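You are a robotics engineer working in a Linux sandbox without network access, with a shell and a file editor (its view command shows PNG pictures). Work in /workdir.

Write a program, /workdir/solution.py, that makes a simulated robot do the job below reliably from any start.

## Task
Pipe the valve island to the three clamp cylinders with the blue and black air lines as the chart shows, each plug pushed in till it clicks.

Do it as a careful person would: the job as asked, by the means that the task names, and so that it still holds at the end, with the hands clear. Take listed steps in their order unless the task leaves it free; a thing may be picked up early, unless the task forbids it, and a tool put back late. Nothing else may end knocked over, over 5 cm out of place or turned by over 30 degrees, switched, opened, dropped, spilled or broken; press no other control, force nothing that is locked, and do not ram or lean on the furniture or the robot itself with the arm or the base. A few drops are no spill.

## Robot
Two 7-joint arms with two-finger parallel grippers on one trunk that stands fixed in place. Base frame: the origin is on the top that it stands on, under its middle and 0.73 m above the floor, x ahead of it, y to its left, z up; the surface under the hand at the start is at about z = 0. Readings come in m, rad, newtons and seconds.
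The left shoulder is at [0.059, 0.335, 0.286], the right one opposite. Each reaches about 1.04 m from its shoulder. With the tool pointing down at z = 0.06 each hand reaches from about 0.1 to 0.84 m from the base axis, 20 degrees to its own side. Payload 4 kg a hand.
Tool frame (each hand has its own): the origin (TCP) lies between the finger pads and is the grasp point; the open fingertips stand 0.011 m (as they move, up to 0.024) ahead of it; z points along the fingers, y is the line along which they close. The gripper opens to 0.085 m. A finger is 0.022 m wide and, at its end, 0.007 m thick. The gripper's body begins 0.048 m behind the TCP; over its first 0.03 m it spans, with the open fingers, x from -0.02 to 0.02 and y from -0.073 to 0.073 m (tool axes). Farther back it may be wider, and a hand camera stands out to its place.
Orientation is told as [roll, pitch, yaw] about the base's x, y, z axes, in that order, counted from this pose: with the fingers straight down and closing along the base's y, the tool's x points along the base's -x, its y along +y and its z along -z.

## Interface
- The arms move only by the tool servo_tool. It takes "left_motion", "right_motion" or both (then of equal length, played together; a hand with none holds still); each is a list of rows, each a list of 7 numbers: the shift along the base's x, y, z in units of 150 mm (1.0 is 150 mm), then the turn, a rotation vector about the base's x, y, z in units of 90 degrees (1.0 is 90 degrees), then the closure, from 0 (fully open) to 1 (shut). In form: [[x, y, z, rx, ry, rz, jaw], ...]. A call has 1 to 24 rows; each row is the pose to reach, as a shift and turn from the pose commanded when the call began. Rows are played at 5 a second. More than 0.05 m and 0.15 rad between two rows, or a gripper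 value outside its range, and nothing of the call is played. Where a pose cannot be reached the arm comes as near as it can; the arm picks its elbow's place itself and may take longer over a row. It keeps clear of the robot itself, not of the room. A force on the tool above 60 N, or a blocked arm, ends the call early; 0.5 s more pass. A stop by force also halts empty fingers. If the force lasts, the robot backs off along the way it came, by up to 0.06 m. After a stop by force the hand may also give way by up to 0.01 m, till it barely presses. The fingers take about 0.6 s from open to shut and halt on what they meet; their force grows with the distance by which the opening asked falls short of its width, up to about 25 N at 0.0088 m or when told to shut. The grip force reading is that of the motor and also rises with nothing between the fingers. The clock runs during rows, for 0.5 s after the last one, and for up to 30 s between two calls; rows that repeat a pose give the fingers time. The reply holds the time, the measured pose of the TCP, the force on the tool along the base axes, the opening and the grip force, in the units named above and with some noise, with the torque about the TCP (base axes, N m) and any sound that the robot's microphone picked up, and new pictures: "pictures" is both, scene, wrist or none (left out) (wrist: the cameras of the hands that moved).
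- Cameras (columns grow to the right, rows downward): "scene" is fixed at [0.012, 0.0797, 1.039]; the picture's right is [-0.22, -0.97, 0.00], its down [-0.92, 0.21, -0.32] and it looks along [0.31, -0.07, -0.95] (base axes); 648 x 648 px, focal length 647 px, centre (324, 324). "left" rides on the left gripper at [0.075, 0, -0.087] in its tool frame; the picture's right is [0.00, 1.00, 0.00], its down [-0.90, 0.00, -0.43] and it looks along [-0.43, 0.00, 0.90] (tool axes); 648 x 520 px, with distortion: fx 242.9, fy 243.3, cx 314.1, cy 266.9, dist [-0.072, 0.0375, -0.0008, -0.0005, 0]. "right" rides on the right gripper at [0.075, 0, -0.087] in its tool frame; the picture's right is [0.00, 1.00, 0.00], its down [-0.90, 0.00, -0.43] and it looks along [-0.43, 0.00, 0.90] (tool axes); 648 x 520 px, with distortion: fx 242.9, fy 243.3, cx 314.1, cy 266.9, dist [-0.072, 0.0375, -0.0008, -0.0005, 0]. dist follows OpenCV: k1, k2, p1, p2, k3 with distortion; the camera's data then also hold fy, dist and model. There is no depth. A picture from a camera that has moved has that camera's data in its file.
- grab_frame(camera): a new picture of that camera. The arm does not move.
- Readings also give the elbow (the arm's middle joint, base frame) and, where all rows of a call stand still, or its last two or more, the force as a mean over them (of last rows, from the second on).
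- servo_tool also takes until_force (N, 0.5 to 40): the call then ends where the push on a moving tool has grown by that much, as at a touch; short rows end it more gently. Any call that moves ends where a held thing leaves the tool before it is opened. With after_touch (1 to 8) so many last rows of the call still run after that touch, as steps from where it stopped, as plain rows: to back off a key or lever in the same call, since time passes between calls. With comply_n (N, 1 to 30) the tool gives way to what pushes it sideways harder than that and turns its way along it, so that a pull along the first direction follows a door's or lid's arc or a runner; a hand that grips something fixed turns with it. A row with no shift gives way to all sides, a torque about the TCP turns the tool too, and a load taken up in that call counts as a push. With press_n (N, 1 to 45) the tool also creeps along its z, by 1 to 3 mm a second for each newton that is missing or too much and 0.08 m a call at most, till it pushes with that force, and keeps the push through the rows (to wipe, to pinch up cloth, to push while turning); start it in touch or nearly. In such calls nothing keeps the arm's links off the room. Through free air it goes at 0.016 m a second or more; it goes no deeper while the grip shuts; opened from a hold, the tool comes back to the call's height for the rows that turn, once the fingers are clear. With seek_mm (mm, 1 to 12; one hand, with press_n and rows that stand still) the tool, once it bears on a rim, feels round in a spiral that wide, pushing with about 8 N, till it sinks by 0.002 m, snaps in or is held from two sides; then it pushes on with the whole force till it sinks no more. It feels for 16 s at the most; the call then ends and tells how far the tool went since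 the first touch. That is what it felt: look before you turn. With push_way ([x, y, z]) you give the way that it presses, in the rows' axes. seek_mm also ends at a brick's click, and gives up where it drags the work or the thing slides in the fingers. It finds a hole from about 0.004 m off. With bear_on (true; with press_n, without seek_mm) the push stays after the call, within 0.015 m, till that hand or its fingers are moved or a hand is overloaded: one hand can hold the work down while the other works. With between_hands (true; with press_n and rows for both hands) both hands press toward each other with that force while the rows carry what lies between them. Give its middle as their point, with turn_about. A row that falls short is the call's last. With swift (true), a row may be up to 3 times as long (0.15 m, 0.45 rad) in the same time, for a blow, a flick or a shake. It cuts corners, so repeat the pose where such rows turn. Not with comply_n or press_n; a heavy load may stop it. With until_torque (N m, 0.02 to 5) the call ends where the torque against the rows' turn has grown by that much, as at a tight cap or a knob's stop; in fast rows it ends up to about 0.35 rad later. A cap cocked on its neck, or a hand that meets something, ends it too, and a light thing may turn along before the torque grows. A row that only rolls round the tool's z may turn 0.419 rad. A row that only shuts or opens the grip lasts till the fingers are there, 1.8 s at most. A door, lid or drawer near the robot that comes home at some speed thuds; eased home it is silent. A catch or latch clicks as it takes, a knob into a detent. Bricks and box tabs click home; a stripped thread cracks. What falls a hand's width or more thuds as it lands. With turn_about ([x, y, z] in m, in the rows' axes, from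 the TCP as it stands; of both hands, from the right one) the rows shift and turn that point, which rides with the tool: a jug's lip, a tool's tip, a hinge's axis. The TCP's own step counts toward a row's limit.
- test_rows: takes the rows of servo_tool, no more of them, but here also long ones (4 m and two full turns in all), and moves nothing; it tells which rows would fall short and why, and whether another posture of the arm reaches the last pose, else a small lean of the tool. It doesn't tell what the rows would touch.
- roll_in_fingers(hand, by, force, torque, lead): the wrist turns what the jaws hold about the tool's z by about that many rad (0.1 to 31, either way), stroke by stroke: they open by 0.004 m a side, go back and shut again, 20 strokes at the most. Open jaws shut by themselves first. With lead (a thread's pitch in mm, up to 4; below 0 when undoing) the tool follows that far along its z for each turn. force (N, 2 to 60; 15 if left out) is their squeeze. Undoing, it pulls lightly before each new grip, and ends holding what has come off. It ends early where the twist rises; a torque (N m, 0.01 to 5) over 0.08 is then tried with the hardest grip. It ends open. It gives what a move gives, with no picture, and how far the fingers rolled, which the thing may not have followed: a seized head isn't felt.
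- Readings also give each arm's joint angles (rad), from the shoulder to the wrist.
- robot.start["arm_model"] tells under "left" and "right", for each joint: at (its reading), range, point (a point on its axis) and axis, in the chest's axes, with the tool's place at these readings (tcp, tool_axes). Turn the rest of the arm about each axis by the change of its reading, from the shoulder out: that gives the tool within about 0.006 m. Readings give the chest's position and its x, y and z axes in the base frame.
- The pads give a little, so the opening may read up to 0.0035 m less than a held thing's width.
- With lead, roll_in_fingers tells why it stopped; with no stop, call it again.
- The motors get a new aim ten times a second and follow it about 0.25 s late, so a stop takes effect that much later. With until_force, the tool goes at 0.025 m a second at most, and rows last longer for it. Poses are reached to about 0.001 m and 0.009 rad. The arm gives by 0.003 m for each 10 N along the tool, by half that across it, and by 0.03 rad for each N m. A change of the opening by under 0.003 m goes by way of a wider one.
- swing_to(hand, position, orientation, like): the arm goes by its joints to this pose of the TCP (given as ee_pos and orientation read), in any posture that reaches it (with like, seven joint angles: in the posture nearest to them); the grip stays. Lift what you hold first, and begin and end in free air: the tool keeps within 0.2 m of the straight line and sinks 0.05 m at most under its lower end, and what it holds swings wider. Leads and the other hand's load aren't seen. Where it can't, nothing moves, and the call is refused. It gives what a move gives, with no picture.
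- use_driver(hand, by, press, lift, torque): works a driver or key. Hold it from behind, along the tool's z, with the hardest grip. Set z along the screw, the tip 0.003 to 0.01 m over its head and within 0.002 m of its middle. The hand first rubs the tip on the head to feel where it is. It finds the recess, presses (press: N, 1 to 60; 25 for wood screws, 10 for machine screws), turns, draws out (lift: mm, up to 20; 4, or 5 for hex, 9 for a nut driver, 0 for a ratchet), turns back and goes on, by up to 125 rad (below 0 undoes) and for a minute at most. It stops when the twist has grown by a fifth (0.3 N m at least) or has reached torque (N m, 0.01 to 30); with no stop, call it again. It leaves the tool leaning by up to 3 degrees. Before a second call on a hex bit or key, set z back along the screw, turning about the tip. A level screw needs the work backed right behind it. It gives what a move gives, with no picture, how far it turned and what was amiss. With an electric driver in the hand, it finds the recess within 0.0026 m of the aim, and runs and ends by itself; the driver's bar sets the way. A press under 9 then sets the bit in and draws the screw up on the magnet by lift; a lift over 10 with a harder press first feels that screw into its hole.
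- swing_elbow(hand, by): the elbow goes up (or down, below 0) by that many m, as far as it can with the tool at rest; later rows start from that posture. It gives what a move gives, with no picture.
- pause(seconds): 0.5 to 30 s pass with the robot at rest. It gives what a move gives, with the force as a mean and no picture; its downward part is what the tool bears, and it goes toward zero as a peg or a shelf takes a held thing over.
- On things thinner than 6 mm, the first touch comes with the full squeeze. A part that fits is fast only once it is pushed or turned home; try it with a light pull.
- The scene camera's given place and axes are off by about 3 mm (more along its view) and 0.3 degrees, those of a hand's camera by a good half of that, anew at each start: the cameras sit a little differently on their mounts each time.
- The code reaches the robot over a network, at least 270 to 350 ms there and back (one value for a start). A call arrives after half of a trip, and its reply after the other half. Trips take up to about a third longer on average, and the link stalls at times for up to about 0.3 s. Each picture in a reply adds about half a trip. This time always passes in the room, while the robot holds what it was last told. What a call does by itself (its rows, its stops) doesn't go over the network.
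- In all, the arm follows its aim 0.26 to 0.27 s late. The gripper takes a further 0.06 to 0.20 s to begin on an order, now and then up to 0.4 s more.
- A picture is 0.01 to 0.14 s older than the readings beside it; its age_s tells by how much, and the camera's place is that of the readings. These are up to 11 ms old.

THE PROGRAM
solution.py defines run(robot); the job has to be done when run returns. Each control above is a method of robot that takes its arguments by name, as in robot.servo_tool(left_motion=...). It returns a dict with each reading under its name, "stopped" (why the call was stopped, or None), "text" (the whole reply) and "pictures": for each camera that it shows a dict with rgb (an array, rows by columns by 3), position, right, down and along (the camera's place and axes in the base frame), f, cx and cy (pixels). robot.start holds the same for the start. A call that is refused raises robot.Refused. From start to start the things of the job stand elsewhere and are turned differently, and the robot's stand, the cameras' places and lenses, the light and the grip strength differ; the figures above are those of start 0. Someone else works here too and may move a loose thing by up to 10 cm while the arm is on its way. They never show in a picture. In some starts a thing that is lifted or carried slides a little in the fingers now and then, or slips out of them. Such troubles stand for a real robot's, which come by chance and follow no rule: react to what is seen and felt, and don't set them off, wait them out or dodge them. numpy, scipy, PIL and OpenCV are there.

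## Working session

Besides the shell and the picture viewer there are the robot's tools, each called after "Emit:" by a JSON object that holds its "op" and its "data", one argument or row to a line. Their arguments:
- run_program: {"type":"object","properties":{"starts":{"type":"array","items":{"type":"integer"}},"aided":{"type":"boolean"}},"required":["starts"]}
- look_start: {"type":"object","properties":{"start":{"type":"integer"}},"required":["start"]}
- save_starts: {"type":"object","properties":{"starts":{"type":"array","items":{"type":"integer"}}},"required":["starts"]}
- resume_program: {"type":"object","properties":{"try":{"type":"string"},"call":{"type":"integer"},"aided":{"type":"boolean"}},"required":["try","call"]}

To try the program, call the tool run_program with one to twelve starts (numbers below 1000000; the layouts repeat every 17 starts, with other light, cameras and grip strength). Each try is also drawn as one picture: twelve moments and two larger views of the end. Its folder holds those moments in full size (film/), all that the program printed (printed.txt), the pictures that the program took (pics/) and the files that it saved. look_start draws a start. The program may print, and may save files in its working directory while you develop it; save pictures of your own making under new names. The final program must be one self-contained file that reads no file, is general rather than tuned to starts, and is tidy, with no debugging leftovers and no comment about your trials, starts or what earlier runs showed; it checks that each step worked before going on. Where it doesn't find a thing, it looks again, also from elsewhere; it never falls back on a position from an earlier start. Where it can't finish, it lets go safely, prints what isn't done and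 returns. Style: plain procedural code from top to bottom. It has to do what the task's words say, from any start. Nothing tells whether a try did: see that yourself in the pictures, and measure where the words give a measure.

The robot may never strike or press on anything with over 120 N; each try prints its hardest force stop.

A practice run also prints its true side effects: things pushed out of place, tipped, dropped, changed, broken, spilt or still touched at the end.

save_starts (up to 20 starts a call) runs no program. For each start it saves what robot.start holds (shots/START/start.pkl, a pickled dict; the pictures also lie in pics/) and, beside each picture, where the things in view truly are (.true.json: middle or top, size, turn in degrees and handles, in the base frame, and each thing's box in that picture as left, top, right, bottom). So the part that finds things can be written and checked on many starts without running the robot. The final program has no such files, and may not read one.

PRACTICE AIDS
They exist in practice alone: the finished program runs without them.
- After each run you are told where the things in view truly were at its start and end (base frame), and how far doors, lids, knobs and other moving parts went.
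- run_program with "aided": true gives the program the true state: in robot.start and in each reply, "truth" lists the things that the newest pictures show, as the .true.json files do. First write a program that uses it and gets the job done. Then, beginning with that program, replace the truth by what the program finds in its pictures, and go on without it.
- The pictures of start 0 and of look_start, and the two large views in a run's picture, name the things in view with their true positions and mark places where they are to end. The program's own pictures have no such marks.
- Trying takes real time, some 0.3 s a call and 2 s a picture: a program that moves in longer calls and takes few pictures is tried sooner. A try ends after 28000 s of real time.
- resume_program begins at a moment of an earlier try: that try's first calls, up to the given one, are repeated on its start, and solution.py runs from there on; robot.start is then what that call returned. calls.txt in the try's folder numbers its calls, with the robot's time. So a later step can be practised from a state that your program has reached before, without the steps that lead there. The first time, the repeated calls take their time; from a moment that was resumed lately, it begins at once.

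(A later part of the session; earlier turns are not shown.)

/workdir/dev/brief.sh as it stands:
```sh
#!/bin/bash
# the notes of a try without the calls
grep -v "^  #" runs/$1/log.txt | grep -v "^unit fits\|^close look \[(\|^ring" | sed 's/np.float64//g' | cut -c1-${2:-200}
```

Emit:
{"op": "run_program", "data": {
  "starts": [0,1,16,14],
  "aided": true
}}

```text
start 0: the program ran to its end; ended at 1063 s after 434 calls; force stops 0; side effects: none; picture: runs/019_start0/film.png
truly, at the start (base frame, m): blue air line middle [0.194, -0.091, 0.003]; blue air plug middle [0.232, 0.176, 0.007], turned -8.0 degrees; blue air plug middle [0.155, -0.358, 0.007], turned 172.0 degrees; black air line middle [0.389, 0.07, 0.003]; black air plug middle [0.321, 0.33, 0.007], turned 12.0 degrees; black air plug middle [0.438, -0.193, 0.007], turned -180.0 degrees; black air line middle [0.278, -0.044, 0.003]; black air plug middle [0.293, 0.226, 0.007], turned 2.0 degrees; black air plug middle [0.267, -0.313, 0.007], turned 177.0 degrees; blue air line middle [0.384, 0.067, 0.003]; blue air plug middle [0.392, 0.33, 0.007], turned 16.0 degrees; blue air plug middle [0.326, -0.194, 0.007], turned 164.0 degrees; black air line middle [0.303, 0.013, 0.003]; black air plug middle [0.229, 0.272, 0.007], turned 11.0 degrees; black air plug middle [0.369, -0.248, 0.007], turned -164.0 degrees; blue air line middle [0.403, -0.074, 0.004]
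truly, at the end (base frame, m): blue air line middle [0.351, 0.006, 0.02]; blue air plug middle [0.47, 0.168, 0.042], turned -90.0 degrees; blue air plug middle [0.47, -0.154, 0.042], turned -90.0 degrees; black air line middle [0.352, -0.086, 0.022]; black air plug middle [0.47, 0.02, 0.042], turned -90.0 degrees; black air plug middle [0.47, -0.192, 0.042], turned -90.0 degrees; black air line middle [0.362, -0.087, 0.023]; black air plug middle [0.47, 0.094, 0.042], turned -90.0 degrees; black air plug middle [0.47, -0.279, 0.042], turned -90.0 degrees; blue air line middle [0.353, -0.099, 0.017]; blue air plug middle [0.469, 0.057, 0.042], turned -90.0 degrees; blue air plug middle [0.47, -0.242, 0.042], turned -91.0 degrees; black air line middle [0.352, 0.041, 0.016]; black air plug middle [0.47, 0.205, 0.042], turned -90.0 degrees; black air plug middle [0.47, -0.103, 0.042], turned -90.0 degrees; blue air line middle [0.361, 0.001, 0.019]
plugged 12 steps 47
lines right 5 of 5

start 1: the program ran to its end; ended at 1535 s after 602 calls; force stops 3, the hardest at 85 N; side effects: none; picture: runs/019_start1/film.png
truly, at the start (base frame, m): blue air line middle [0.263, 0.043, 0.003]; blue air plug middle [0.218, 0.292, 0.007], turned 32.0 degrees; blue air plug middle [0.239, -0.216, 0.007], turned -170.0 degrees; black air line middle [0.33, 0.086, 0.003]; black air plug middle [0.334, 0.356, 0.007], turned 0.0 degrees; black air plug middle [0.327, -0.184, 0.007], turned 179.0 degrees; black air line middle [0.248, -0.064, 0.003]; black air plug middle [0.194, 0.199, 0.007], turned 8.0 degrees; black air plug middle [0.301, -0.328, 0.007], turned -169.0 degrees; blue air line middle [0.387, 0.039, 0.004]; blue air plug middle [0.286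, 0.284, 0.007], turned 42.0 degrees; blue air plug middle [0.47, -0.216, 0.007], turned -154.0 degrees; black air line middle [0.364, -0.082, 0.003]; black air plug middle [0.371, 0.188, 0.007], turned -1.0 degrees; black air plug middle [0.368, -0.352, 0.007], turned -179.0 degrees; blue air line middle [0.437, -0.028, 0.003]
truly, at the end (base frame, m): blue air line middle [0.357, 0.016, 0.021]; blue air plug middle [0.47, 0.168, 0.042], turned -90.0 degrees; blue air plug middle [0.47, -0.154, 0.042], turned -90.0 degrees; black air line middle [0.339, -0.069, 0.015]; black air plug middle [0.47, 0.02, 0.042], turned -90.0 degrees; black air plug middle [0.469, -0.191, 0.042], turned -90.0 degrees; black air line middle [0.362, 0.041, 0.02]; black air plug middle [0.47, 0.205, 0.042], turned -90.0 degrees; black air plug middle [0.47, -0.104, 0.042], turned -89.0 degrees; blue air line middle [0.362, -0.061, 0.02]; blue air plug middle [0.47, 0.057, 0.042], turned -90.0 degrees; blue air plug middle [0.47, -0.242, 0.042], turned -91.0 degrees; black air line middle [0.368, -0.087, 0.028]; black air plug middle [0.47, 0.094, 0.042], turned -90.0 degrees; black air plug middle [0.47, -0.279, 0.042], turned 91.0 degrees; blue air line middle [0.409, -0.042, 0.022]
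plugged 12 steps 54
lines right 5 of 5

start 16: the program ran to its end; ended at 925 s after 353 calls; force stops 0; side effects: none; picture: runs/019_start16/film.png
truly, at the start (base frame, m): blue air line middle [0.181, -0.036, 0.003]; blue air plug middle [0.198, 0.232, 0.007], turned -8.0 degrees; blue air plug middle [0.18, -0.305, 0.007], turned 178.0 degrees; black air line middle [0.21, 0.075, 0.003]; black air plug middle [0.162, 0.339, 0.007], turned 5.0 degrees; black air plug middle [0.264, -0.188, 0.007], turned -168.0 degrees; black air line middle [0.269, -0.083, 0.003]; black air plug middle [0.307, 0.184, 0.007], turned -8.0 degrees; black air plug middle [0.233, -0.351, 0.007], turned 173.0 degrees; blue air line middle [0.385, -0.044, 0.005]; blue air plug middle [0.464, 0.213, 0.007], turned -21.0 degrees; blue air plug middle [0.339, -0.308, 0.007], turned 171.0 degrees; black air line middle [0.432, 0.036, 0.003]; black air plug middle [0.41, 0.305, 0.007], turned -1.0 degrees; black air plug middle [0.451, -0.234, 0.007], turned -175.0 degrees; blue air line middle [0.381, 0.035, 0.003]
truly, at the end (base frame, m): blue air line middle [0.21, -0.039, 0.003]; blue air plug middle [0.304, 0.209, 0.007], turned -33.0 degrees; blue air plug middle [0.18, -0.305, 0.007], turned 178.0 degrees; black air line middle [0.407, 0.131, 0.048]; black air plug middle [0.294, 0.18, 0.011], turned 71.0 degrees; black air plug middle [0.417, -0.012, 0.008], turned 44.0 degrees; black air line middle [0.416, 0.171, 0.031]; black air plug middle [0.31, 0.366, 0.007], turned 54.0 degrees; black air plug middle [0.464, -0.025, 0.007], turned -116.0 degrees; blue air line middle [0.352, -0.01, 0.021]; blue air plug middle [0.47, 0.131, 0.042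], turned -90.0 degrees; blue air plug middle [0.47, -0.067, 0.042], turned -90.0 degrees; black air line middle [0.346, -0.045, 0.026]; black air plug middle [0.469, 0.02, 0.042], turned -90.0 degrees; black air plug middle [0.469, -0.192, 0.042], turned -90.0 degrees; blue air line middle [0.349, -0.09, 0.014]
plugged 6 steps 36
lines right 2 of 5 [['blue ', '-', '-'], ['black', '-', '-'], ['black', '-', '-'], ['blue ', '3', 'A OUT'], ['black', '6', 'B IN'], ['blue ']]

start 14: the program ran to its end; ended at 1250 s after 530 calls; force stops 0; side effects: none; picture: runs/019_start14/film.png
truly, at the start (base frame, m): blue air line middle [0.246, -0.245, 0.004]; blue air plug middle [0.243, 0.024, 0.007], turned 2.0 degrees; blue air plug middle [0.244, -0.514, 0.007], turned 179.0 degrees; black air line middle [0.234, -0.119, 0.003]; black air plug middle [0.278, 0.148, 0.007], turned -9.0 degrees; black air plug middle [0.197, -0.385, 0.007], turned 173.0 degrees; black air line middle [0.352, -0.234, 0.003]; black air plug middle [0.288, 0.027, 0.007], turned 14.0 degrees; black air plug middle [0.417, -0.496, 0.007], turned -166.0 degrees; blue air line middle [0.373, -0.083, 0.003]; blue air plug middle [0.379, 0.186, 0.007], turned -4.0 degrees; blue air plug middle [0.344, -0.351, 0.007], turned 170.0 degrees; black air line middle [0.464, -0.169, 0.003]; black air plug middle [0.464, 0.101, 0.007], turned 0.0 degrees; black air plug middle [0.464, -0.439, 0.007], turned -180.0 degrees; blue air line middle [0.424, -0.047, 0.003]
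truly, at the end (base frame, m): blue air line middle [0.353, -0.09, 0.021]; blue air plug middle [0.47, 0.068, 0.042], turned -90.0 degrees; blue air plug middle [0.47, -0.255, 0.042], turned -90.0 degrees; black air line middle [0.349, -0.05, 0.02]; black air plug middle [0.47, 0.105, 0.042], turned -90.0 degrees; black air plug middle [0.47, -0.204, 0.042], turned -90.0 degrees; black air line middle [0.338, -0.186, 0.016]; black air plug middle [0.47, -0.08, 0.042], turned -90.0 degrees; black air plug middle [0.47, -0.291, 0.042], turned -90.0 degrees; blue air line middle [0.351, -0.173, 0.017]; blue air plug middle [0.47, -0.043, 0.042], turned -89.0 degrees; blue air plug middle [0.47, -0.342, 0.042], turned -89.0 degrees; black air line middle [0.464, -0.169, 0.003]; black air plug middle [0.464, 0.101, 0.007], turned 0.0 degrees; black air plug middle [0.464, -0.439, 0.007], turned -180.0 degrees; blue air line middle [0.345, -0.096, 0.018]
plugged 10 steps 66
lines right 4 of 5 [['blue ', '2', 'B OUT'], ['black', '1', 'A IN'], ['black', '6', 'B IN'], ['blue ', '5', 'C OUT'], ['black', '-', '-'], ['blue ']]
```

```bash
cd /workdir && dev/brief.sh 019_start0 190 | grep -v "^survey\|^hover\|^seat" | head -170
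```

```text
bearings [0.4752, -0.172] 0.5267 True [[0.2, -0.4, 1.5], [2.1, -1.5, -1.3]]
first end [(-3.31, 'A OUT', [0.432, -0.331], 0.93, ((0.0), (0.0), -6, -44)), (-3.23, '6', [0.322, 0.325], 0.9, ((0.0), (0.65), -5, -33)), (-3.23, '3', [0.368, 0.172], 0.89, ((0.0), (0.0), -6
grip 0 0 hold [-2.4868, -0.0, 18.0839] off [0.6179, -1.0532, -0.3158] 0.0161
=== step 0 plugged 0 held ['A OUT']
second end A OUT 3 True near [0.3678, 0.1725] [(0.0, [0.367, 0.174], 0.88, -20), (1.35, [0.368, 0.172], 0.45, -20), (1.41, [0.403, 0.102], 0.5, -32)]
grip 0 0 hold [-4.4198, 0.0, 20.3096] off [0.6443, -0.7389, 1.8842] 0.0159
=== step 1 plugged 0 held ['A OUT', '3']
entry [-12.8162, -0.8179, 0.3904] [-0.4, 1.1, -1.2]
lay down [0.3, 0.2568]
=== step 2 plugged 0 held ['A OUT']
second end A OUT 3 True near [0.3, 0.2568] [(0.68, [0.296, 0.263], 0.92, -13), (1.44, [0.231, 0.169], 0.93, -32), (1.96, [0.3, 0.257], 0.45, -15)]
grip 5 0 hold [-2.5428, 0.0, 20.3022] off [1.0258, 0.8435, 0.7184] 0.0161
=== step 3 plugged 0 held ['A OUT', '3']
entry [-10.0334, 0.8117, -0.2034] [-0.2, -0.1, 0.4]
seek depth [-1.5334, -0.0883, 3.8966] False
home depth [1.5666, -0.0883, -0.4034] True
=== step 4 plugged 1 held ['A OUT']
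entry [-10.6492, 0.4683, -0.0839] [-0.4, -0.2, 0.3]
lay down [0.32, -0.3022]
=== step 5 plugged 1 held []
second end 3 A OUT True near [0.32, -0.3022] [(0.01, [0.319, -0.3], 0.9, -14), (1.35, [0.32, -0.302], 0.45, -14), (1.46, [0.31, -0.277], 0.45, -15)]
grip 0 0 hold [-2.65, -0.0, 18.9115] off [0.692, -0.5537, 0.4842] 0.0156
=== step 6 plugged 1 held ['A OUT']
entry [-7.886, 0.0637, 0.3885] [-4.5, 0.2, -0.7]
depth [1.714, 0.0637, -0.2115] True
=== step 7 plugged 2 held []
first end [(-3.23, '6', [0.321, 0.326], 0.89, ((0.0), (0.65), -6, -33)), (-3.17, 'B IN', [0.438, -0.185], 0.92, ((0.65), (0.0), -5, -36)), (-3.12, '5', [0.393, 0.325], 0.93, ((0.0), (0.0), -
grip 0 0 hold [-3.6936, -0.0, 17.2266] off [-0.0628, -0.3488, -1.2158] 0.016
=== step 8 plugged 2 held ['6']
second end 6 B IN True near [0.4381, -0.1846] [(0.03, [0.437, -0.177], 0.92, -18), (1.33, [0.434, -0.162], 0.47, -94), (1.33, [0.434, -0.162], 0.47, -25)]
grip 5 10 hold [-3.546, -0.0, 22.2709] off [0.7898, 0.4253, 0.1109] 0.0153
=== step 9 plugged 2 held ['6', 'B IN']
entry [-8.4424, -0.0743, 0.2734] [1.3, -0.2, 0.2]
depth [0.6576, -0.2743, 0.2734] True
=== step 10 plugged 3 held ['B IN']
entry [-7.9624, -0.8711, 1.0229] [2.0, -0.3, -2.1]
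depth [0.2376, -0.7711, 1.0229] True
=== step 11 plugged 4 held []
first end [(-3.11, '5', [0.393, 0.325], 0.93, ((0.0), (0.0), -9, -18)), (-3.1, 'C OUT', [0.328, -0.187], 0.78, ((0.0), (0.0), -9, -48)), (-2.58, 'A IN', [0.367, -0.24], 0.9, ((0.0), (0.35), 
grip 0 0 hold [-2.9724, -0.0, 18.3213] off [-0.8599, 0.143, -0.1158] 0.0158
=== step 12 plugged 4 held ['5']
second end 5 C OUT True near [0.3279, -0.1869] [(0.01, [0.329, -0.184], 0.78, -15), (1.32, [0.36, -0.077], 0.55, -26), (1.32, [0.36, -0.077], 0.55, -28)]
grip 0 0 hold [-4.3685, -0.0, 23.0842] off [1.0841, 0.5621, 4.6842] 0.0155
pick failed [0.9841, -0.9379, 31.5842] 0.0004
=== step 13 plugged 4 held ['5']
second end 5 C OUT True near [0.3279, -0.1869] [(0.31, [0.328, -0.185], 0.78, -15), (1.37, [0.359, -0.077], 0.54, -26), (1.37, [0.359, -0.077], 0.54, -28)]
pick failed [1.5519, 0.8675, 5.4842] 0.0236
=== step 14 plugged 4 held ['5']
second end 5 C OUT True near [0.3279, -0.1869] [(0.61, [0.328, -0.184], 0.77, -15), (1.48, [0.36, -0.079], 0.52, -25), (1.48, [0.36, -0.079], 0.52, -28)]
stuck 5
tow [0.3284, -0.1843] to [0.3491, -0.1175] -107 cost 0.6802 hand [0.4731, 0.2834, 0.0903] [0.5051, 0.3869, 0.1048]
=== step 15 plugged 4 held ['5']
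second end 5 C OUT False near [0.3491, -0.1175] [(0.14, [0.325, -0.091], 0.78, -23), (1.35, [0.349, -0.117], 0.45, -29), (2.92, [0.231, 0.174], 0.92, -4)]
pick failed [-0.0738, 0.0788, 11.2842] 0.0241
=== step 16 plugged 4 held ['5']
second end 5 C OUT False near [0.3491, -0.1175] [(0.43, [0.322, -0.097], 0.73, -22), (1.35, [0.349, -0.117], 0.45, -30), (2.95, [0.231, 0.173], 0.93, -3)]
pick failed [1.1794, -0.0926, 10.0842] 0.0245
=== step 17 plugged 4 held ['5']
second end 5 C OUT False near [0.3491, -0.1175] [(0.72, [0.323, -0.101], 0.84, -21), (1.35, [0.349, -0.117], 0.45, -31), (2.89, [0.231, 0.173], 0.93, -5)]
stuck 5
tow [0.3233, -0.101] to [0.3628, -0.0433] -124 cost 0.6375 hand [0.5998, 0.3031, 0.0903] [0.6609, 0.3925, 0.1048]
=== step 18 plugged 4 held ['5']
second end 5 C OUT False near [0.3628, -0.0433] [(0.12, [0.366, -0.013], 0.93, -18), (1.35, [0.363, -0.043], 0.45, -23), (2.89, [0.231, 0.173], 0.93, -5)]
grip 0 0 hold [-4.5954, -0.0, 20.6701] off [2.5115, -0.0763, 2.2842] 0.0163
taut 0.4686 True
=== step 19 plugged 4 held ['5', 'C OUT']
entry [-10.7636, -0.0817, 0.0787] [0.3, -0.4, 0.8]
lay down [0.34, 0.1972]
=== step 20 plugged 4 held ['C OUT']
second end C OUT 5 True near [0.34, 0.1972] [(0.01, [0.338, 0.199], 0.91, -19), (1.35, [0.34, 0.197], 0.45, -21), (1.45, [0.231, 0.17], 0.89, -27)]
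grip 0 0 hold [-3.954, -0.0, 18.2999] off [-0.2087, -0.4057, -0.1158] 0.0159
=== step 21 plugged 4 held ['C OUT', '5']
entry [-11.082, -0.3654, -0.1999] [-0.7, 0.5, 0.7]
seek depth [2.018, 0.3346, 0.8001] True
=== step 22 plugged 5 held ['C OUT']
entry [-11.0406, 0.4784, -0.2701] [-0.1, -0.2, 0.0]
lay down [0.34, -0.3843]
=== step 23 plugged 5 held []
second end 5 C OUT True near [0.34, -0.3843] [(0.11, [0.338, -0.357], 0.92, -14), (1.35, [0.34, -0.384], 0.45, -15), (1.59, [0.337, -0.325], 0.45, -14)]
grip 0 0 hold [-3.9711, -0.0, 18.8791] off [1.2422, 0.4719, 0.4842] 0.016
taut 0.5085 True
=== step 24 plugged 5 held ['C OUT']
entry [-8.6649, 0.0769, -1.4791] [-0.9, -1.5, -2.9]
depth [1.5351, -0.0231, -1.2791] True
=== step 25 plugged 6 held []
first end [(-2.77, '1', [0.228, 0.273], 0.91, ((0.35), (0.0), -6, -14)), (-2.69, 'A IN', [0.389, -0.198], 0.87, ((0.0), (0.35), -7, -11)), (-2.23, '1', [0.293, 0.219], 0.83, ((0.0), (0.35), 
grip 20 0 hold [-0.1794, 0.0, 25.1514] off [-0.0286, 1.4861, 2.8944] 0.0161
=== step 26 plugged 6 held ['1']
second end 1 A IN False near [0.3887, -0.1978] [(0.01, [0.39, -0.2], 0.89, -21), (1.23, [0.272, -0.083], 0.6, -62), (1.23, [0.272, -0.083], 0.6, -45)]
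pick failed [4.1877, 1.0013, 11.5842] 0.0237
=== step 27 plugged 6 held ['1']
second end 1 A IN False near [0.3887, -0.1978] [(0.33, [0.394, -0.201], 0.9, -19), (1.41, [0.274, -0.082], 0.57, -45), (1.65, [0.389, -0.198], 0.45, -20)]
pick failed [1.2308, 0.3551, 10.5842] 0.0249
=== step 28 plugged 6 held ['1']
second end 1 A IN False near [0.3887, -0.1978] [(0.63, [0.394, -0.201], 0.9, -21), (1.28, [0.556, 0.315], 0.66, -47), (1.71, [0.275, -0.087], 0.51, -46)]
stuck 1
tow [0.3942, -0.2013] to [0.3735, -0.1344] -73 cost 0.6622 hand [0.2533, 0.2541, 0.1547] [0.2227, 0.3529, 0.1828]
=== step 29 plugged 6 held ['1']
second end 1 A IN False near [0.3735, -0.1344] [(0.09, [0.372, -0.113], 0.94, -37), (1.28, [0.376, -0.126], 0.47, -37), (1.35, [0.373, -0.134], 0.45, -34)]
grip 0 0 hold [-3.7637, -0.0, 19.3051] off [0.9708, 0.7619, 0.8842] 0.016
taut 0.5089 True
=== step 30 plugged 6 held ['1', 'A IN']
entry [-13.4651, 1.0461, -0.6732] [-0.6, 0.0, 0.4]
lay down [0.32, 0.3375]
=== step 31 plugged 6 held ['A IN']
second end A IN 1 True near [0.32, 0.3375] [(0.83, [0.309, 0.304], 0.92, -12), (1.26, [0.459, -0.352], 0.67, -44), (1.35, [0.32, 0.337], 0.45, -18)]
grip 0 0 hold [-3.1692, -0.0, 18.1183] off [-0.4578, 0.2719, -0.3158] 0.0164
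taut 0.5081 True
=== step 32 plugged 6 held ['A IN', '1']
entry [-7.1668, 0.4152, -0.7183] [-3.4, -1.2, -1.3]
depth [0.8332, 0.4152, -1.2183] True
=== step 33 plugged 7 held ['A IN']
entry [-7.4723, 0.1019, 0.0949] [2.0, -0.1, -1.4]
depth [1.0277, 0.2019, 0.0949] True
=== step 34 plugged 8 held []
first end [(-2.25, '4', [0.284, 0.011], 0.62, ((0.0), (0.0), -31, -54)), (-2.23, 'C IN', [0.273, -0.088], 0.58, ((0.0), inf, -29, -80)), (-2.23, '4', [0.293, 0.22], 0.81, ((0.0), (0.35), -4,
pick failed [3.7668, -0.384, 2.4842] 0.0032
=== step 35 plugged 8 held []
first end [(-2.22, '4', [0.293, 0.219], 0.82, ((0.0), (0.35), -5, -81)), (-2.18, 'C IN', [0.268, -0.306], 0.79, ((0.35), (0.0), -4, -52)), (-1.97, 'C IN', [0.294, -0.038], 0.56, ((0.0), inf,
grip 0 0 hold [-3.7406, -0.0, 19.2228] off [-0.6573, -0.2694, 0.7842] 0.0161
=== step 36 plugged 8 held ['4']
second end 4 C IN True near [0.2681, -0.3064] [(0.04, [0.268, -0.296], 0.81, -14), (1.35, [0.268, -0.306], 0.45, -16), (1.51, [0.287, -0.018], 0.68, -32)]
grip 10 -5 hold [-2.7493, 0.0, 22.4241] off [-0.7207, -0.3587, 0.3929] 0.0152
=== step 37 plugged 8 held ['4', 'C IN']
entry [-6.2954, 0.143, 0.0772] [-3.8, 0.4, 0.7]
depth [1.2046, -0.057, -1.0228] True
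=== step 38 plugged 9 held ['C IN']
entry [-6.1346, 0.3927, -0.206] [-3.7, 0.2, 2.1]
depth [0.9654, -0.0073, -1.106] True
=== step 39 plugged 10 held []
first end [(-1.56, '2', [0.231, 0.17], 0.93, ((0.09), (1.13), -4, -99)), (-1.45, 'B OUT', [0.157, -0.352], 0.95, ((1.13), (0.09), -4, -99)), (inf, '2', [0.157, -0.352], 0.95, (inf, inf, -4, 
grip 5 0 hold [-2.0356, 0.0, 18.7557] off [0.4876, 1.4449, -0.7816] 0.0159
=== step 40 plugged 10 held ['2']
second end 2 B OUT True near [0.1565, -0.3522] [(0.04, [0.158, -0.343], 0.95, -15), (1.35, [0.157, -0.352], 0.45, -15)]
   REFUSED swing_to it found no way there; nothing moved
   REFUSED swing_to it found no way there; nothing moved
   REFUSED swing_to it found no way there; nothing moved
   REFUSED swing_to it found no way there; nothing moved
   REFUSED swing_to it found no way there; nothing moved
   REFUSED swing_to it found no way there; nothing moved
=== step 41 plugged 10 held ['2']
second end 2 B OUT True near [0.1565, -0.3522] [(0.34, [0.158, -0.343], 0.95, -14), (1.65, [0.157, -0.352], 0.45, -15)]
   REFUSED swing_to it found no way there; nothing moved
   REFUSED swing_to it found no way there; nothing moved
   REFUSED swing_to it found no way there; nothing moved
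   REFUSED swing_to it found no way there; nothing moved
   REFUSED swing_to it found no way there; nothing moved
   REFUSED swing_to it found no way there; nothing moved
=== step 42 plugged 10 held ['2']
second end 2 B OUT True near [0.1565, -0.3522] [(0.64, [0.158, -0.343], 0.95, -14), (1.95, [0.157, -0.352], 0.45, -15)]
stuck 2
tow [0.1578, -0.3435] to [0.1682, -0.2742] -99 cost 1.021 hand [0.229, 0.1279, 0.1547] [0.2444, 0.2302, 0.1828]
=== step 43 plugged 10 held ['2']
second end 2 B OUT False near [0.1682, -0.2742] [(0.11, [0.172, -0.248], 0.95, -17), (1.35, [0.168, -0.274], 0.45, -15)]
grip 25 0 hold [-1.7891, 0.0, 25.1034] off [-0.1587, 0.7436, 1.123] 0.0163
=== step 44 plugged 10 held ['2', 'B OUT']
entry [-8.1734, 0.1053, -0.3069] [0.5, 1.5, -0.4]
depth [1.4266, 0.2053, -0.1069] True
=== step 45 plugged 11 held ['B OUT']
entry [-6.0053, 0.0148, -0.0953] [3.1, -1.1, -0.9]
depth [2.0947, 0.3148, -1.3953] True
=== step 46 plugged 12 held []
```

```bash
cd /workdir && cat dev/closeups.py dev/held.py; grep -n -A8 "^close look" runs/019_start0/log.txt | grep -B6 "pick failed" | grep "pic[0-9]\|close look\|FORCE\|pick failed" | cut -c1-210
```

```text
exec(open('/workdir/dev/lib.py').read())
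import re
# usage: closeups.py run:call(of the ring look or any later call) ...  -> the close look before it
ims=[]
for a in sys.argv[1:]:
    d,n=a.split(':'); n=int(n)
    L=open(f'/workdir/runs/{d}/log.txt').read().split('\n')
    reps={r['call']:r for r in load_run('/workdir/runs/'+d)}
    cs=[int(re.search(r'#(\d+)',L[i-1]).group(1)) for i,l in enumerate(L) if l.startswith('close look')]
    c=max(k for k in cs if k<=n); r=reps[c]; h=list(r['pictures'])[0]
    im=cv2.imread(r['files'][h])[::-1,::-1][170:340,240:410]
    im=cv2.resize(im,None,fx=2.2,fy=2.2,interpolation=cv2.INTER_CUBIC); cv2.putText(im,a+' #%d'%c,(3,14),0,0.5,(0,255,255),1); ims.append(im)
while len(ims)%4: ims.append(ims[0]*0)
cv2.imwrite('/workdir/v/a.png',np.vstack([np.hstack(ims[k:k+4]) for k in range(0,len(ims),4)]))
exec(open('/workdir/dev/lib.py').read())
import re
for d in sys.argv[1:]:
    L=open(f'/workdir/runs/{d}/log.txt').read().split('\n')
    reps={r['call']:r for r in load_run('/workdir/runs/'+d)}
    print(d)
    for i,l in enumerate(L):
        if l.startswith('grip '): g=l
        if l.startswith('ring'):
            n=int(re.search(r'#(\d+)',L[i-1]).group(1)); r=reps[n]; h=list(r['pictures'])[0]
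            tcp,turn=tool_pose(r,h)
            ps=[t for t in r['truth'] if 'plug' in t['name']]
            hold=np.array(eval(re.search(r'hold (\[.*?\])',g).group(1)))/1000
            want=tcp+turn@hold+(0.0065,0,0)
            t=min(ps,key=lambda t:np.linalg.norm(t['centre']-want))
            res=[m.split('[')[0][:1]+'%.0f/%.1f'%(float(m.split('[')[1].split(',')[0]),float(m.split('[')[1].split(',')[2].split(']')[0]))+m.split()[-1][0] for m in L[i:i+16] if 'depth' in m]
            print('  #%d'%n,g.split()[1:3],'dz',g.split()[-2][:4],'err',np.round((t['centre']-want)*1000),{k:v for k,v in t.items() if k in('yaw','tilt','size','up')},res[:2],os.path.basename(r['files'][h]))
211-  #131 314s (5.4) servo  {'until_force': 9} r p[0.3293, -0.1818, 0.03] o[0, 0, -103] F[-0.1, -1.0, 2.2] g0.0237 e-0.24 STOP row 4 (right hand): FORCE; the commanded pose now lies on th 
216-pick failed [0.9841, -0.9379, 31.5842] 0.0004
227:close look [([-0.4, -1.8], 3, 0.94, 0.049)]
229-  #142 343s (4.3) servo  {'until_force': 9} r p[0.3301, -0.1815, 0.0305] o[0, 0, -105] F[0.3, -0.1, 2.4] g0.0236 e-0.23 STOP row 4 (right hand): FORCE; the commanded pose now lies on th 
231-pick failed [1.5519, 0.8675, 5.4842] 0.0236
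252:close look [([-0.7, -4.3], -4, 0.81, 0.155)]
254-  #156 382s (4.6) servo  {'until_force': 9} r p[0.3256, -0.0907, 0.0366] o[1, 1, -106] F[1.0, 0.0, 3.2] g0.0235 e-0.17 STOP row 4 (right hand): FORCE; the commanded pose now lies on th 
256-pick failed [-0.0738, 0.0788, 11.2842] 0.0241
267:close look [([-0.6, -3.6], 1, 0.78, 0.153)]
269-  #165 406s (4.6) servo  {'until_force': 9} r p[0.3239, -0.096, 0.0354] o[0, 1, -98] F[1.2, 0.9, 3.7] g0.0242 e-0.17 STOP row 4 (right hand): FORCE; the commanded pose now lies on th 
271-pick failed [1.1794, -0.0926, 10.0842] 0.0245
420:close look [([-0.7, -0.9], 15, 0.8, 0.103)]
423-  #262 641s (2.3) servo  {'until_force': 9} r p[0.3939, -0.196, 0.0368] o[1, 1, -92] F[0.1, 0.3, 5.2] g0.0237 e-0.26 STOP row 4 (right hand): FORCE; the commanded pose now lies on th 
425-pick failed [4.1877, 1.0013, 11.5842] 0.0237
436:close look [([-0.4, 8.6], 6, 0.79, 0.077)]
438-  #271 666s (2.4) servo  {'until_force': 9} r p[0.3949, -0.1878, 0.0358] o[1, 0, -83] F[0.4, 0.5, 3.9] g0.0241 e-0.25 STOP row 4 (right hand): FORCE; the commanded pose now lies on th 
440-pick failed [1.2308, 0.3551, 10.5842] 0.0249
542:close look [([2.2, -13.0], 0, 0.67, 0.0)]
546-pick failed [3.7668, -0.384, 2.4842] 0.0032
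```

```bash
cd /workdir && for s in 1 16 14; do echo "== $s"; dev/brief.sh 019_start$s 130 | grep -v "^survey\|^hover\|^seat\|^second\|^first\|^bearings" | sed 's/\(\.[0-9]\)[0-9][0-9][0-9]\([],]\)/\1\2/g' | awk '/^===/{printf "%s | ", $3; print line; line=""; next} {line=line " ; " $0}' | sed 's/hold \[[^]]*\] //; s/REFUSED swing_to it found no way there; nothing moved/REF/g' | cut -c1-170; done
```

```text
== 1
0 |  ; grip 0 5 off [0.3, -1.4, -0.3] 0.0161
1 |  ; grip 0 -15 off [-0.3, -1.407, 0.3] 0.0143
2 |  ; entry [-7.396, 0.3, -0.4] [2.1, 0.9, -1.8] ; depth [0.604, 0.1, -0.7] True
3 |  ; entry [-12.3, -1.5, -0.6] [-0.7, 0.0, 0.0] ; lay down [0.32, -0.2]
4 |  ; grip 0 0 off [0.6, 0.2, -1.1] 0.0141
5 |  ; entry [-7.1, 0.3, -0.8] [-3.4, -1.4, -1.2] ; depth [2.6, 0.4, -0.7] True
6 |  ; grip 5 0 off [-0.1, -1.2, 1.3] 0.0158
7 |  ; stuck 5 ; tow [0.4, -0.1] to [0.4, -0.1] -47 cost 1.04 hand [0.1, 0.1, 0.2] [0.1, 0.1, 0.3]
8 |  ; grip 0 0 off [0.3, 0.9, 2.1] 0.0161 ; taut 0.5151 True
9 |  ; entry [-11.3, 1.0, 0.3] [-1.2, 0.3, 0.4] ; lay down [0.24, 0.1]
10 |  ; grip 0 0 off [-0.7, 0.8, 1.2] 0.0162
11 |  ; entry [-10.1, 0.39, -0.1] [-0.4, -0.4, -0.4] ; seek depth [-1.9, 0.19, 1.5] False ; home depth [-0.1, 0.09, -0.3] True
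12 |  ; entry [-5.2, -0.0, -2.0] [-3.7, -0.6, 1.8] ; depth [4.2, 0.1, -3.0] True
13 |  ; grip 0 0 off [-0.5, 0.4, 1.3] 0.0159 ; taut 0.507 True
14 |  ; entry [-5.893, -0.0, 0.2] [-2.9, -1.0, 4.3] ; depth [-0.693, -0.0, 1.6] False ; home depth [-5.293, -0.5, -0.2] False ; slipped A OUT
15 |  ; grip 5 0 off [-0.2, -0.462, -0.8] 0.0157 ; taut 0.5075 True
16 |  ; entry [-7.2, -0.4, -0.3] [-3.8, 0.1, -2.4] ; depth [3.1, -0.1, -0.4] True
17 |  ; grip 0 0 off [0.1, 0.2, -0.4] 0.016
18 |  ; grip 0 0 off [0.6, -0.0, 0.3] 0.0159
19 |  ; entry [-6.5, 0.2, -1.3] [0.8, 0.2, -1.3] ; depth [1.6, 0.4, -1.2] True
20 |  ; entry [-8.0, 0.0, -0.0] [-2.1, 0.2, 0.9] ; depth [2.5, -0.0, -0.1] True
21 |  ; close look []
22 |  ; grip 0 -5 off [0.1, 0.2, -1.3] 0.0161
23 |  ; grip 10 0 off [-1.0, 0.8, -0.355] 0.016 ; taut 0.5119 True
24 |  ; entry [-10.8, 0.4, -0.5] [-0.7, -0.1, 0.5] ; lay down [0.32, 0.3]
25 |  ; grip 0 0 off [-0.1, -0.4, 1.1] 0.016
26 |  ; entry [-10.4, 0.1, -0.1] [0.5, 0.1, 1.2] ; seek depth [-0.3, -0.0, 1.1] False ; home depth [-1.6, 0.6, 0.0] True
27 |  ; entry [-13.385, -1.2, 1.8] [-0.7, 0.2, 0.7] ; lay down [0.32, -0.222]
28 |  ; grip 0 0 off [2.2, 0.8, 0.4] 0.0154
29 |  ; entry [-6.4, 0.2, 0.6] [-4.8, 1.2, -0.3] ; depth [3.1, 2.4, 0.8] False ; home depth [1.2, -1.0, 0.2] False ; home depth [-2.8, -1.7, 1.2] False ; slipped A IN
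30 |  ; grip -5 -15 off [0.6, 1.451, 1.9] 0.0141 ; taut 0.4493 True
31 |  ; entry [-11.9, 0.0, -0.7] [-1.0, 0.4, -0.2] ; seek depth [-1.0, 0.5, 2.2] False ; home depth [-6.0, 0.4, 4.4] False ; slipped A IN
32 |  ; pick failed [2.5, 2.5, 8.1] 0.0
33 |  ; stuck 1 ; tow [0.4, -0.1] to [0.4, -0.0] -56 cost 1.25 hand [0.2, 0.2, 0.3] [0.1, 0.2, 0.389]
34 |  ; grip 0 0 off [4.6, 2.3, 4.7] 0.0163 ; taut 0.4588 True
35 |  ; entry [-13.6, 1.726, -0.6] [-1.1, 0.1, 0.0] ; seek depth [1.0, 0.626, -2.6] True
36 |  ; entry [-8.2, 0.471, -0.2] [-3.5, 0.3, -0.4] ; depth [-4.5, 2.271, -2.5] False ; home depth [-0.7, -0.529, 1.2] False ; slipped A IN
37 |  ; close look []
38 |  ; pick failed [-1.7, 0.0, 7.9] 0.0023
39 |  ; pick failed [-10.4, -4.0, 6.6] 0.0317
40 |  ; stuck 1 ; tow [0.4, -0.1] to [0.3, -0.1] -38 cost 1.4112 hand [0.2, 0.0, 0.425] [0.1, 0.0, 0.4]
41 |  ; grip 0 0 off [1.8, 0.5, 2.2] 0.0153 ; taut 0.5071 True
42 |  ; entry [-12.2, -0.7, 0.0] [-0.5, 0.0, 0.5] ; seek depth [1.2, -0.4, 1.3] True
43 |  ; entry [-10.0, 0.4, -0.7] [-0.5, -0.3, 0.1] ; seek depth [-1.2, 0.4, 4.0] False ; home depth [-3.7, 0.0, -0.4] False ; home depth [-0.1, 0.0, -0.4] True
44 |  ; grip 0 0 off [-0.3, -0.1, 0.9] 0.0159
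45 |  ; grip 0 0 off [1.9, -0.7, 2.4] 0.016
46 |  ; entry [-13.6, 0.0, -1.6] [-1.1, -0.7, 0.0] ; lay down [0.26, 0.1]
47 |  ; grip 0 0 off [-1.0, -0.9, -0.2] 0.0159
48 |  ; entry [-6.4, 0.1, -1.0] [2.6, 0.5, -1.4] ; depth [1.8, -0.0, -0.4] True
49 |  ; entry [-5.675, 0.2, -0.5] [1.1, -0.9, -1.1] ; depth [2.125, 0.0, -0.3] True
50 |  ; grip 5 0 off [0.2, 0.03, 0.4] 0.016
51 |  ; grip 5 0 off [-0.9, -0.1, -0.5] 0.0162
52 |  ; entry [-8.3, -0.1, -0.4] [-2.4, -0.6, -1.9] ; depth [2.6, -0.0, -0.2] True
53 |  ; entry [-7.2, 0.2, 0.2] [-2.6, -0.2, 0.8] ; depth [3.1, 0.1, -0.1] True
== 16
0 |  ; grip 0 0 off [-0.4, -0.6, -0.9] 0.0162
1 |  ; grip 0 20 off [0.0, 0.2, -0.2] 0.0143
2 |  ; entry [-7.6, -0.0, 0.0] [-2.7, -0.7, -0.1] ; depth [0.4, -0.1, -0.1] True
3 |  ; entry [-6.6, 0.0, -0.1] [-2.9, -1.0, -1.6] ; depth [0.5, -0.2, -0.3] True
4 |  ; grip 0 0 off [-0.275, -0.4, -0.3] 0.0159
5 |  ; stuck A OUT ; tow [0.4, 0.1] to [0.4, 0.1] 47 cost 1.031 hand [0.1, -0.1, 0.2] [0.111, -0.1, 0.3]
6 |  ; grip 0 0 off [-0.4, 0.2, -0.2] 0.0162 ; taut 0.5455 False
7 |  ; grip 0 0 off [-0.3, -0.7, -0.4] 0.0159 ; taut 0.547 False
8 |  ; grip 0 0 off [0.4, 0.7, 1.1] 0.0159 ; taut 0.5461 False
9 |  ; grip 0 0 off [0.4, -0.7, 0.2] 0.016 ; taut 0.5124 True
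10 |  ; entry [-11.9, 0.2, -0.0] [0.4, -0.7, -1.3] ; lay down [0.32, 0.317]
11 |  ; grip 0 0 off [-0.4, 0.6, -0.1] 0.0161
12 |  ; entry [-11.0, 0.2, -0.512] [-0.5, -0.4, 1.3] ; seek depth [1.6, -0.2, 0.388] True
13 |  ; entry [-7.6, 0.8, -0.1] [-0.3, -0.6, -0.2] ; depth [1.8, 0.3, -0.0] True
14 |  ; grip 0 0 off [-0.4, 0.0, 0.4] 0.0161
15 |  ; grip 0 0 off [1.417, 0.2, -1.0] 0.016
16 |  ; entry [-6.7, 0.1, -0.3] [2.4, -1.1, -1.9] ; depth [0.8, -0.2, -0.0] True
17 |  ; entry [-10.8, 0.5, -0.3] [-0.3, -0.7, -0.1] ; lay down [0.34, -0.3]
18 |  ; grip 0 0 off [0.7, 0.7, -0.4] 0.0162
19 |  ; entry [-7.9, 0.5, 0.2] [-4.6, 0.9, 2.4] ; depth [2.3, 0.3, -0.7] True
20 |  ; grip 0 0 off [0.1, 1.0, -0.2] 0.0162
21 |  ; grip 30 0 off [0.8, 0.552, 1.5] 0.0165
22 |  ; entry [-6.2, -0.2, 0.0] [-2.9, 0.4, 1.2] ; depth [1.0, -0.0, -0.2] True
23 |  ; entry [-12.5, 0.7, -0.1] [-0.9, -0.3, -0.2] ; lay down [0.3, -0.2]
24 |  ; grip 0 0 off [-0.2, 0.6, -0.3] 0.016
25 |  ; entry [-9.6, -0.1, 1.0] [0.5, -0.2, -0.4] ; seek depth [-0.4, 0.9, -0.4] False ; home depth [0.1, 0.4, 9.3] False ; slipped A IN
26 |  ; pick failed [0.251, 0.7, 1.9] 0.0038
27 |  ; close look []
28 |  ; close look []
29 |  ; close look []
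30 |  ; pick failed [2.5, 1.8, 2.9] 0.0067
31 |  ; close look []
32 |  ; stuck 1 ; tow [0.2, 0.0] to [0.3, 0.1] -133 cost 1.0552 hand [0.5, 0.3, 0.2] [0.6, 0.4, 0.3]
33 |  ; close look []
34 |  ; grip 0 10 off [0.9, -0.6, 0.8] 0.0154 ; taut 0.5465 False
35 |  ; stuck 1
== 14
0 | 
1 |  ; grip 0 0 off [-0.415, -0.2, 1.6] 0.0158
2 |  ; grip 0 10 off [-1.1, 1.567, 1.4] 0.015
3 |  ; entry [-8.5, 0.2, -0.3] [-3.9, -0.4, -1.6] ; depth [1.2, 0.2, -0.3] True
4 |  ;    REF ;    REF ;    REF ;    REF ;    REF ;    REF ; lay down [0.32, -0.4] ;    REF ;    REF ;    REF ;    REF ;    REF ;    REF
5 |  ; grip 0 0 off [0.124, -0.3, -0.4] 0.0159 ; taut 0.5083 True
6 |  ;    REF ;    REF ;    REF ;    REF ;    REF ;    REF ; lay down [0.34, -0.4] ;    REF ;    REF ;    REF ;    REF ;    REF ;    REF
7 |  ; pick failed [0.2, -0.9, 5.6] 0.024
8 |  ; stuck 3 ; tow [0.345, -0.3] to [0.3, -0.3] -107 cost 0.8095 hand [0.4, 0.0, 0.1] [0.5, 0.1, 0.1]
9 |  ; grip 0 0 off [1.2, 0.4, 2.6] 0.016 ; taut 0.5112 True
10 |  ; entry [-12.907, 0.4, 0.2] [0.0, 0.2, -1.5] ; lay down [0.3, 0.2]
11 |  ; grip 0 0 off [1.1, -0.1, -0.7] 0.0155
12 |  ; entry [-11.9, -1.1, 1.604] [-0.9, 0.4, 0.0] ; seek depth [2.7, -0.1, -0.596] True
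13 |  ; entry [-12.0, 0.6, -0.8] [-1.1, 0.4, 0.2] ; lay down [0.32, -0.2]
14 |  ; grip 0 0 off [-1.1, 0.9, 0.4] 0.016
15 |  ; entry [-7.6, 0.2, 0.4] [0.1, -0.5, -0.1] ; depth [2.1, 0.1, -0.3] True
16 | 
17 | 
18 |  ; grip 0 0 off [1.7, -2.67, -1.3] 0.0161
19 |  ; grip 0 0 off [2.348, -2.2, 1.8] 0.0161 ; taut 0.51 True
20 |  ; entry [-9.7, 0.1, -0.483] [0.4, 0.1, 0.4] ; lay down [0.18, 0.0]
21 |  ; grip 0 0 off [-1.1, 0.1, 1.8] 0.0161
22 |  ; entry [-8.2, 0.3, 0.0] [-3.8, -0.4, 1.3] ; depth [1.2, -0.0, -0.2] True
23 |  ; entry [-8.6, 0.3, -0.1] [-0.6, -0.2, 0.5] ; depth [1.0, 0.2, -0.2] True
24 | 
25 | 
26 |  ; grip 0 0 off [2.0, -1.0, -1.0] 0.016
27 |  ; grip 0 0 off [1.9, -2.3, -0.5] 0.0162
28 |  ; entry [-6.0, -0.4, 0.2] [2.7, 0.4, 1.0] ; depth [1.8, -0.2, 0.3] True
29 |  ; entry [-7.8, 0.4, 0.1] [2.8, -0.8, -0.6] ; depth [0.5, 0.2, 0.4] True
30 | 
31 | 
32 | 
33 |  ; close look []
34 | 
35 |  ; grip 0 0 off [-0.3, -0.2, 0.6] 0.0159
36 |  ; grip 0 0 off [0.782, 0.871, 2.1] 0.0163
37 |  ; entry [-7.9, -0.176, -0.2] [-4.3, -1.0, -0.6] ; depth [1.6, 0.224, -0.4] True
38 |  ; entry [-10.6, -0.0, -0.8] [-0.3, 0.0, 0.0] ; lay down [0.32, -0.3]
39 |  ; grip 0 0 off [1.7, -0.0, -0.2] 0.0158
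40 |  ; entry [-7.9, 0.2, 0.2] [-3.8, 1.5, -2.0] ; depth [1.7, -0.1, -0.0] True
41 | 
42 | 
43 | 
44 | 
45 |  ; grip 0 0 off [0.8, -0.0, 1.0] 0.016
46 |  ; grip 0 -20 off [1.9, -1.707, 0.4] 0.0142
47 |  ; entry [-8.7, 0.2, -0.108] [-0.3, 0.3, 0.1] ; depth [0.6, 0.1, -0.008] True
48 |  ;    REF ;    REF ;    REF ;    REF ;    REF ;    REF ; lay down [0.32, -0.3]
49 |  ; grip 0 0 off [-1.1, 0.4, -1.0] 0.0159
50 |  ;    REF ;    REF ;    REF ;    REF ;    REF ;    REF ; lay down [0.38, -0.3]
51 |  ; grip 0 0 off [1.3, -2.3, 0.1] 0.0159
52 |  ; entry [-8.5, -0.474, 0.2] [-0.8, 1.5, 1.0] ; depth [2.4, 0.026, 0.5] False ; home depth [-3.9, 0.226, -1.1] True
53 | 
54 | 
55 | 
56 |  ; close look []
57 | 
58 |  ; close look []
59 | 
60 |  ; close look []
61 | 
62 | 
63 | 
64 |  ; close look []
65 | 
```

```bash
cd /workdir && python3 dev/closeups.py 019_start0:131 019_start0:142 019_start0:156 019_start0:165 019_start0:262 019_start0:271 019_start0:20 019_start0:180; python3 dev/held.py 019_start0 019_start16 | sed "s/{.*}//; s/ [0-9]*_[a-z]*.png//" 
```

```text
019_start0
  #24 ['0', '0'] dz 1.88 err [-155.   94.  -35.]  []
  #44 ['5', '0'] dz 0.71 err [-155.   96.  -34.]  ['s-2/3.9F', 'h2/-0.4T']
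  #58 ['5', '0'] dz 0.71 err [  -9. -124.  -33.]  []
  #78 ['0', '0'] dz 0.48 err [ -10. -126.  -35.]  ['d2/-0.2T']
  #103 ['5', '10'] dz 0.11 err [0. 0. 5.]  ['d1/0.3T']
  #112 ['5', '10'] dz 0.11 err [ 1.  1. -1.]  ['d0/1.0T']
  #192 ['0', '0'] dz 2.28 err [-2. -0.  2.]  []
  #212 ['0', '0'] dz -0.1 err [-1. -0. -0.]  ['s2/0.8T']
  #220 ['0', '0'] dz -0.1 err [ 1. -0. -2.]  []
  #243 ['0', '0'] dz 0.48 err [-1.  0.  1.]  ['d2/-1.3T']
  #295 ['0', '0'] dz 0.88 err [-0. -1. -7.]  []
  #318 ['0', '0'] dz -0.3 err [1. 0. 1.]  ['d1/-1.2T']
  #325 ['0', '0'] dz -0.3 err [ 1.  0. -1.]  ['d1/0.1T']
  #361 ['10', '-5'] dz 0.39 err [1. 0. 4.]  ['d1/-1.0T']
  #369 ['10', '-5'] dz 0.39 err [ 0. -0.  0.]  ['d1/-1.1T']
  #407 ['25', '0'] dz 1.12 err [-0.  0.  7.]  ['d1/-0.1T']
  #414 ['25', '0'] dz 1.12 err [-1. -0.  0.]  ['d2/-1.4T']
019_start16
  #24 ['0', '20'] dz -0.2 err [ 1. -0.  6.]  ['d0/-0.2T']
  #33 ['0', '20'] dz -0.2 err [ 0.  0. -0.]  ['d1/-0.3T']
  #111 ['0', '0'] dz 0.28 err [ 1. -0.  0.]  []
  #131 ['0', '0'] dz -0.1 err [0. 0. 1.]  ['s2/0.4T']
  #140 ['0', '0'] dz -0.1 err [-1.  1.  0.]  ['d2/-0.0T']
  #166 ['0', '0'] dz -1.0 err [ 21. -37.   0.]  ['d1/-0.1T']
  #173 ['0', '0'] dz -1.0 err [20. 51. -3.]  []
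  #194 ['0', '0'] dz -0.4 err [21. 52.  1.]  ['d2/-0.7T']
  #219 ['30', '0'] dz 1.55 err [ 2. -0.  9.]  ['d1/-0.3T']
  #227 ['30', '0'] dz 1.55 err [-1.  1. -1.]  []
  #247 ['0', '0'] dz -0.3 err [-2. -0.  1.]  ['s-0/-0.4F', 'h0/9.4F']
```

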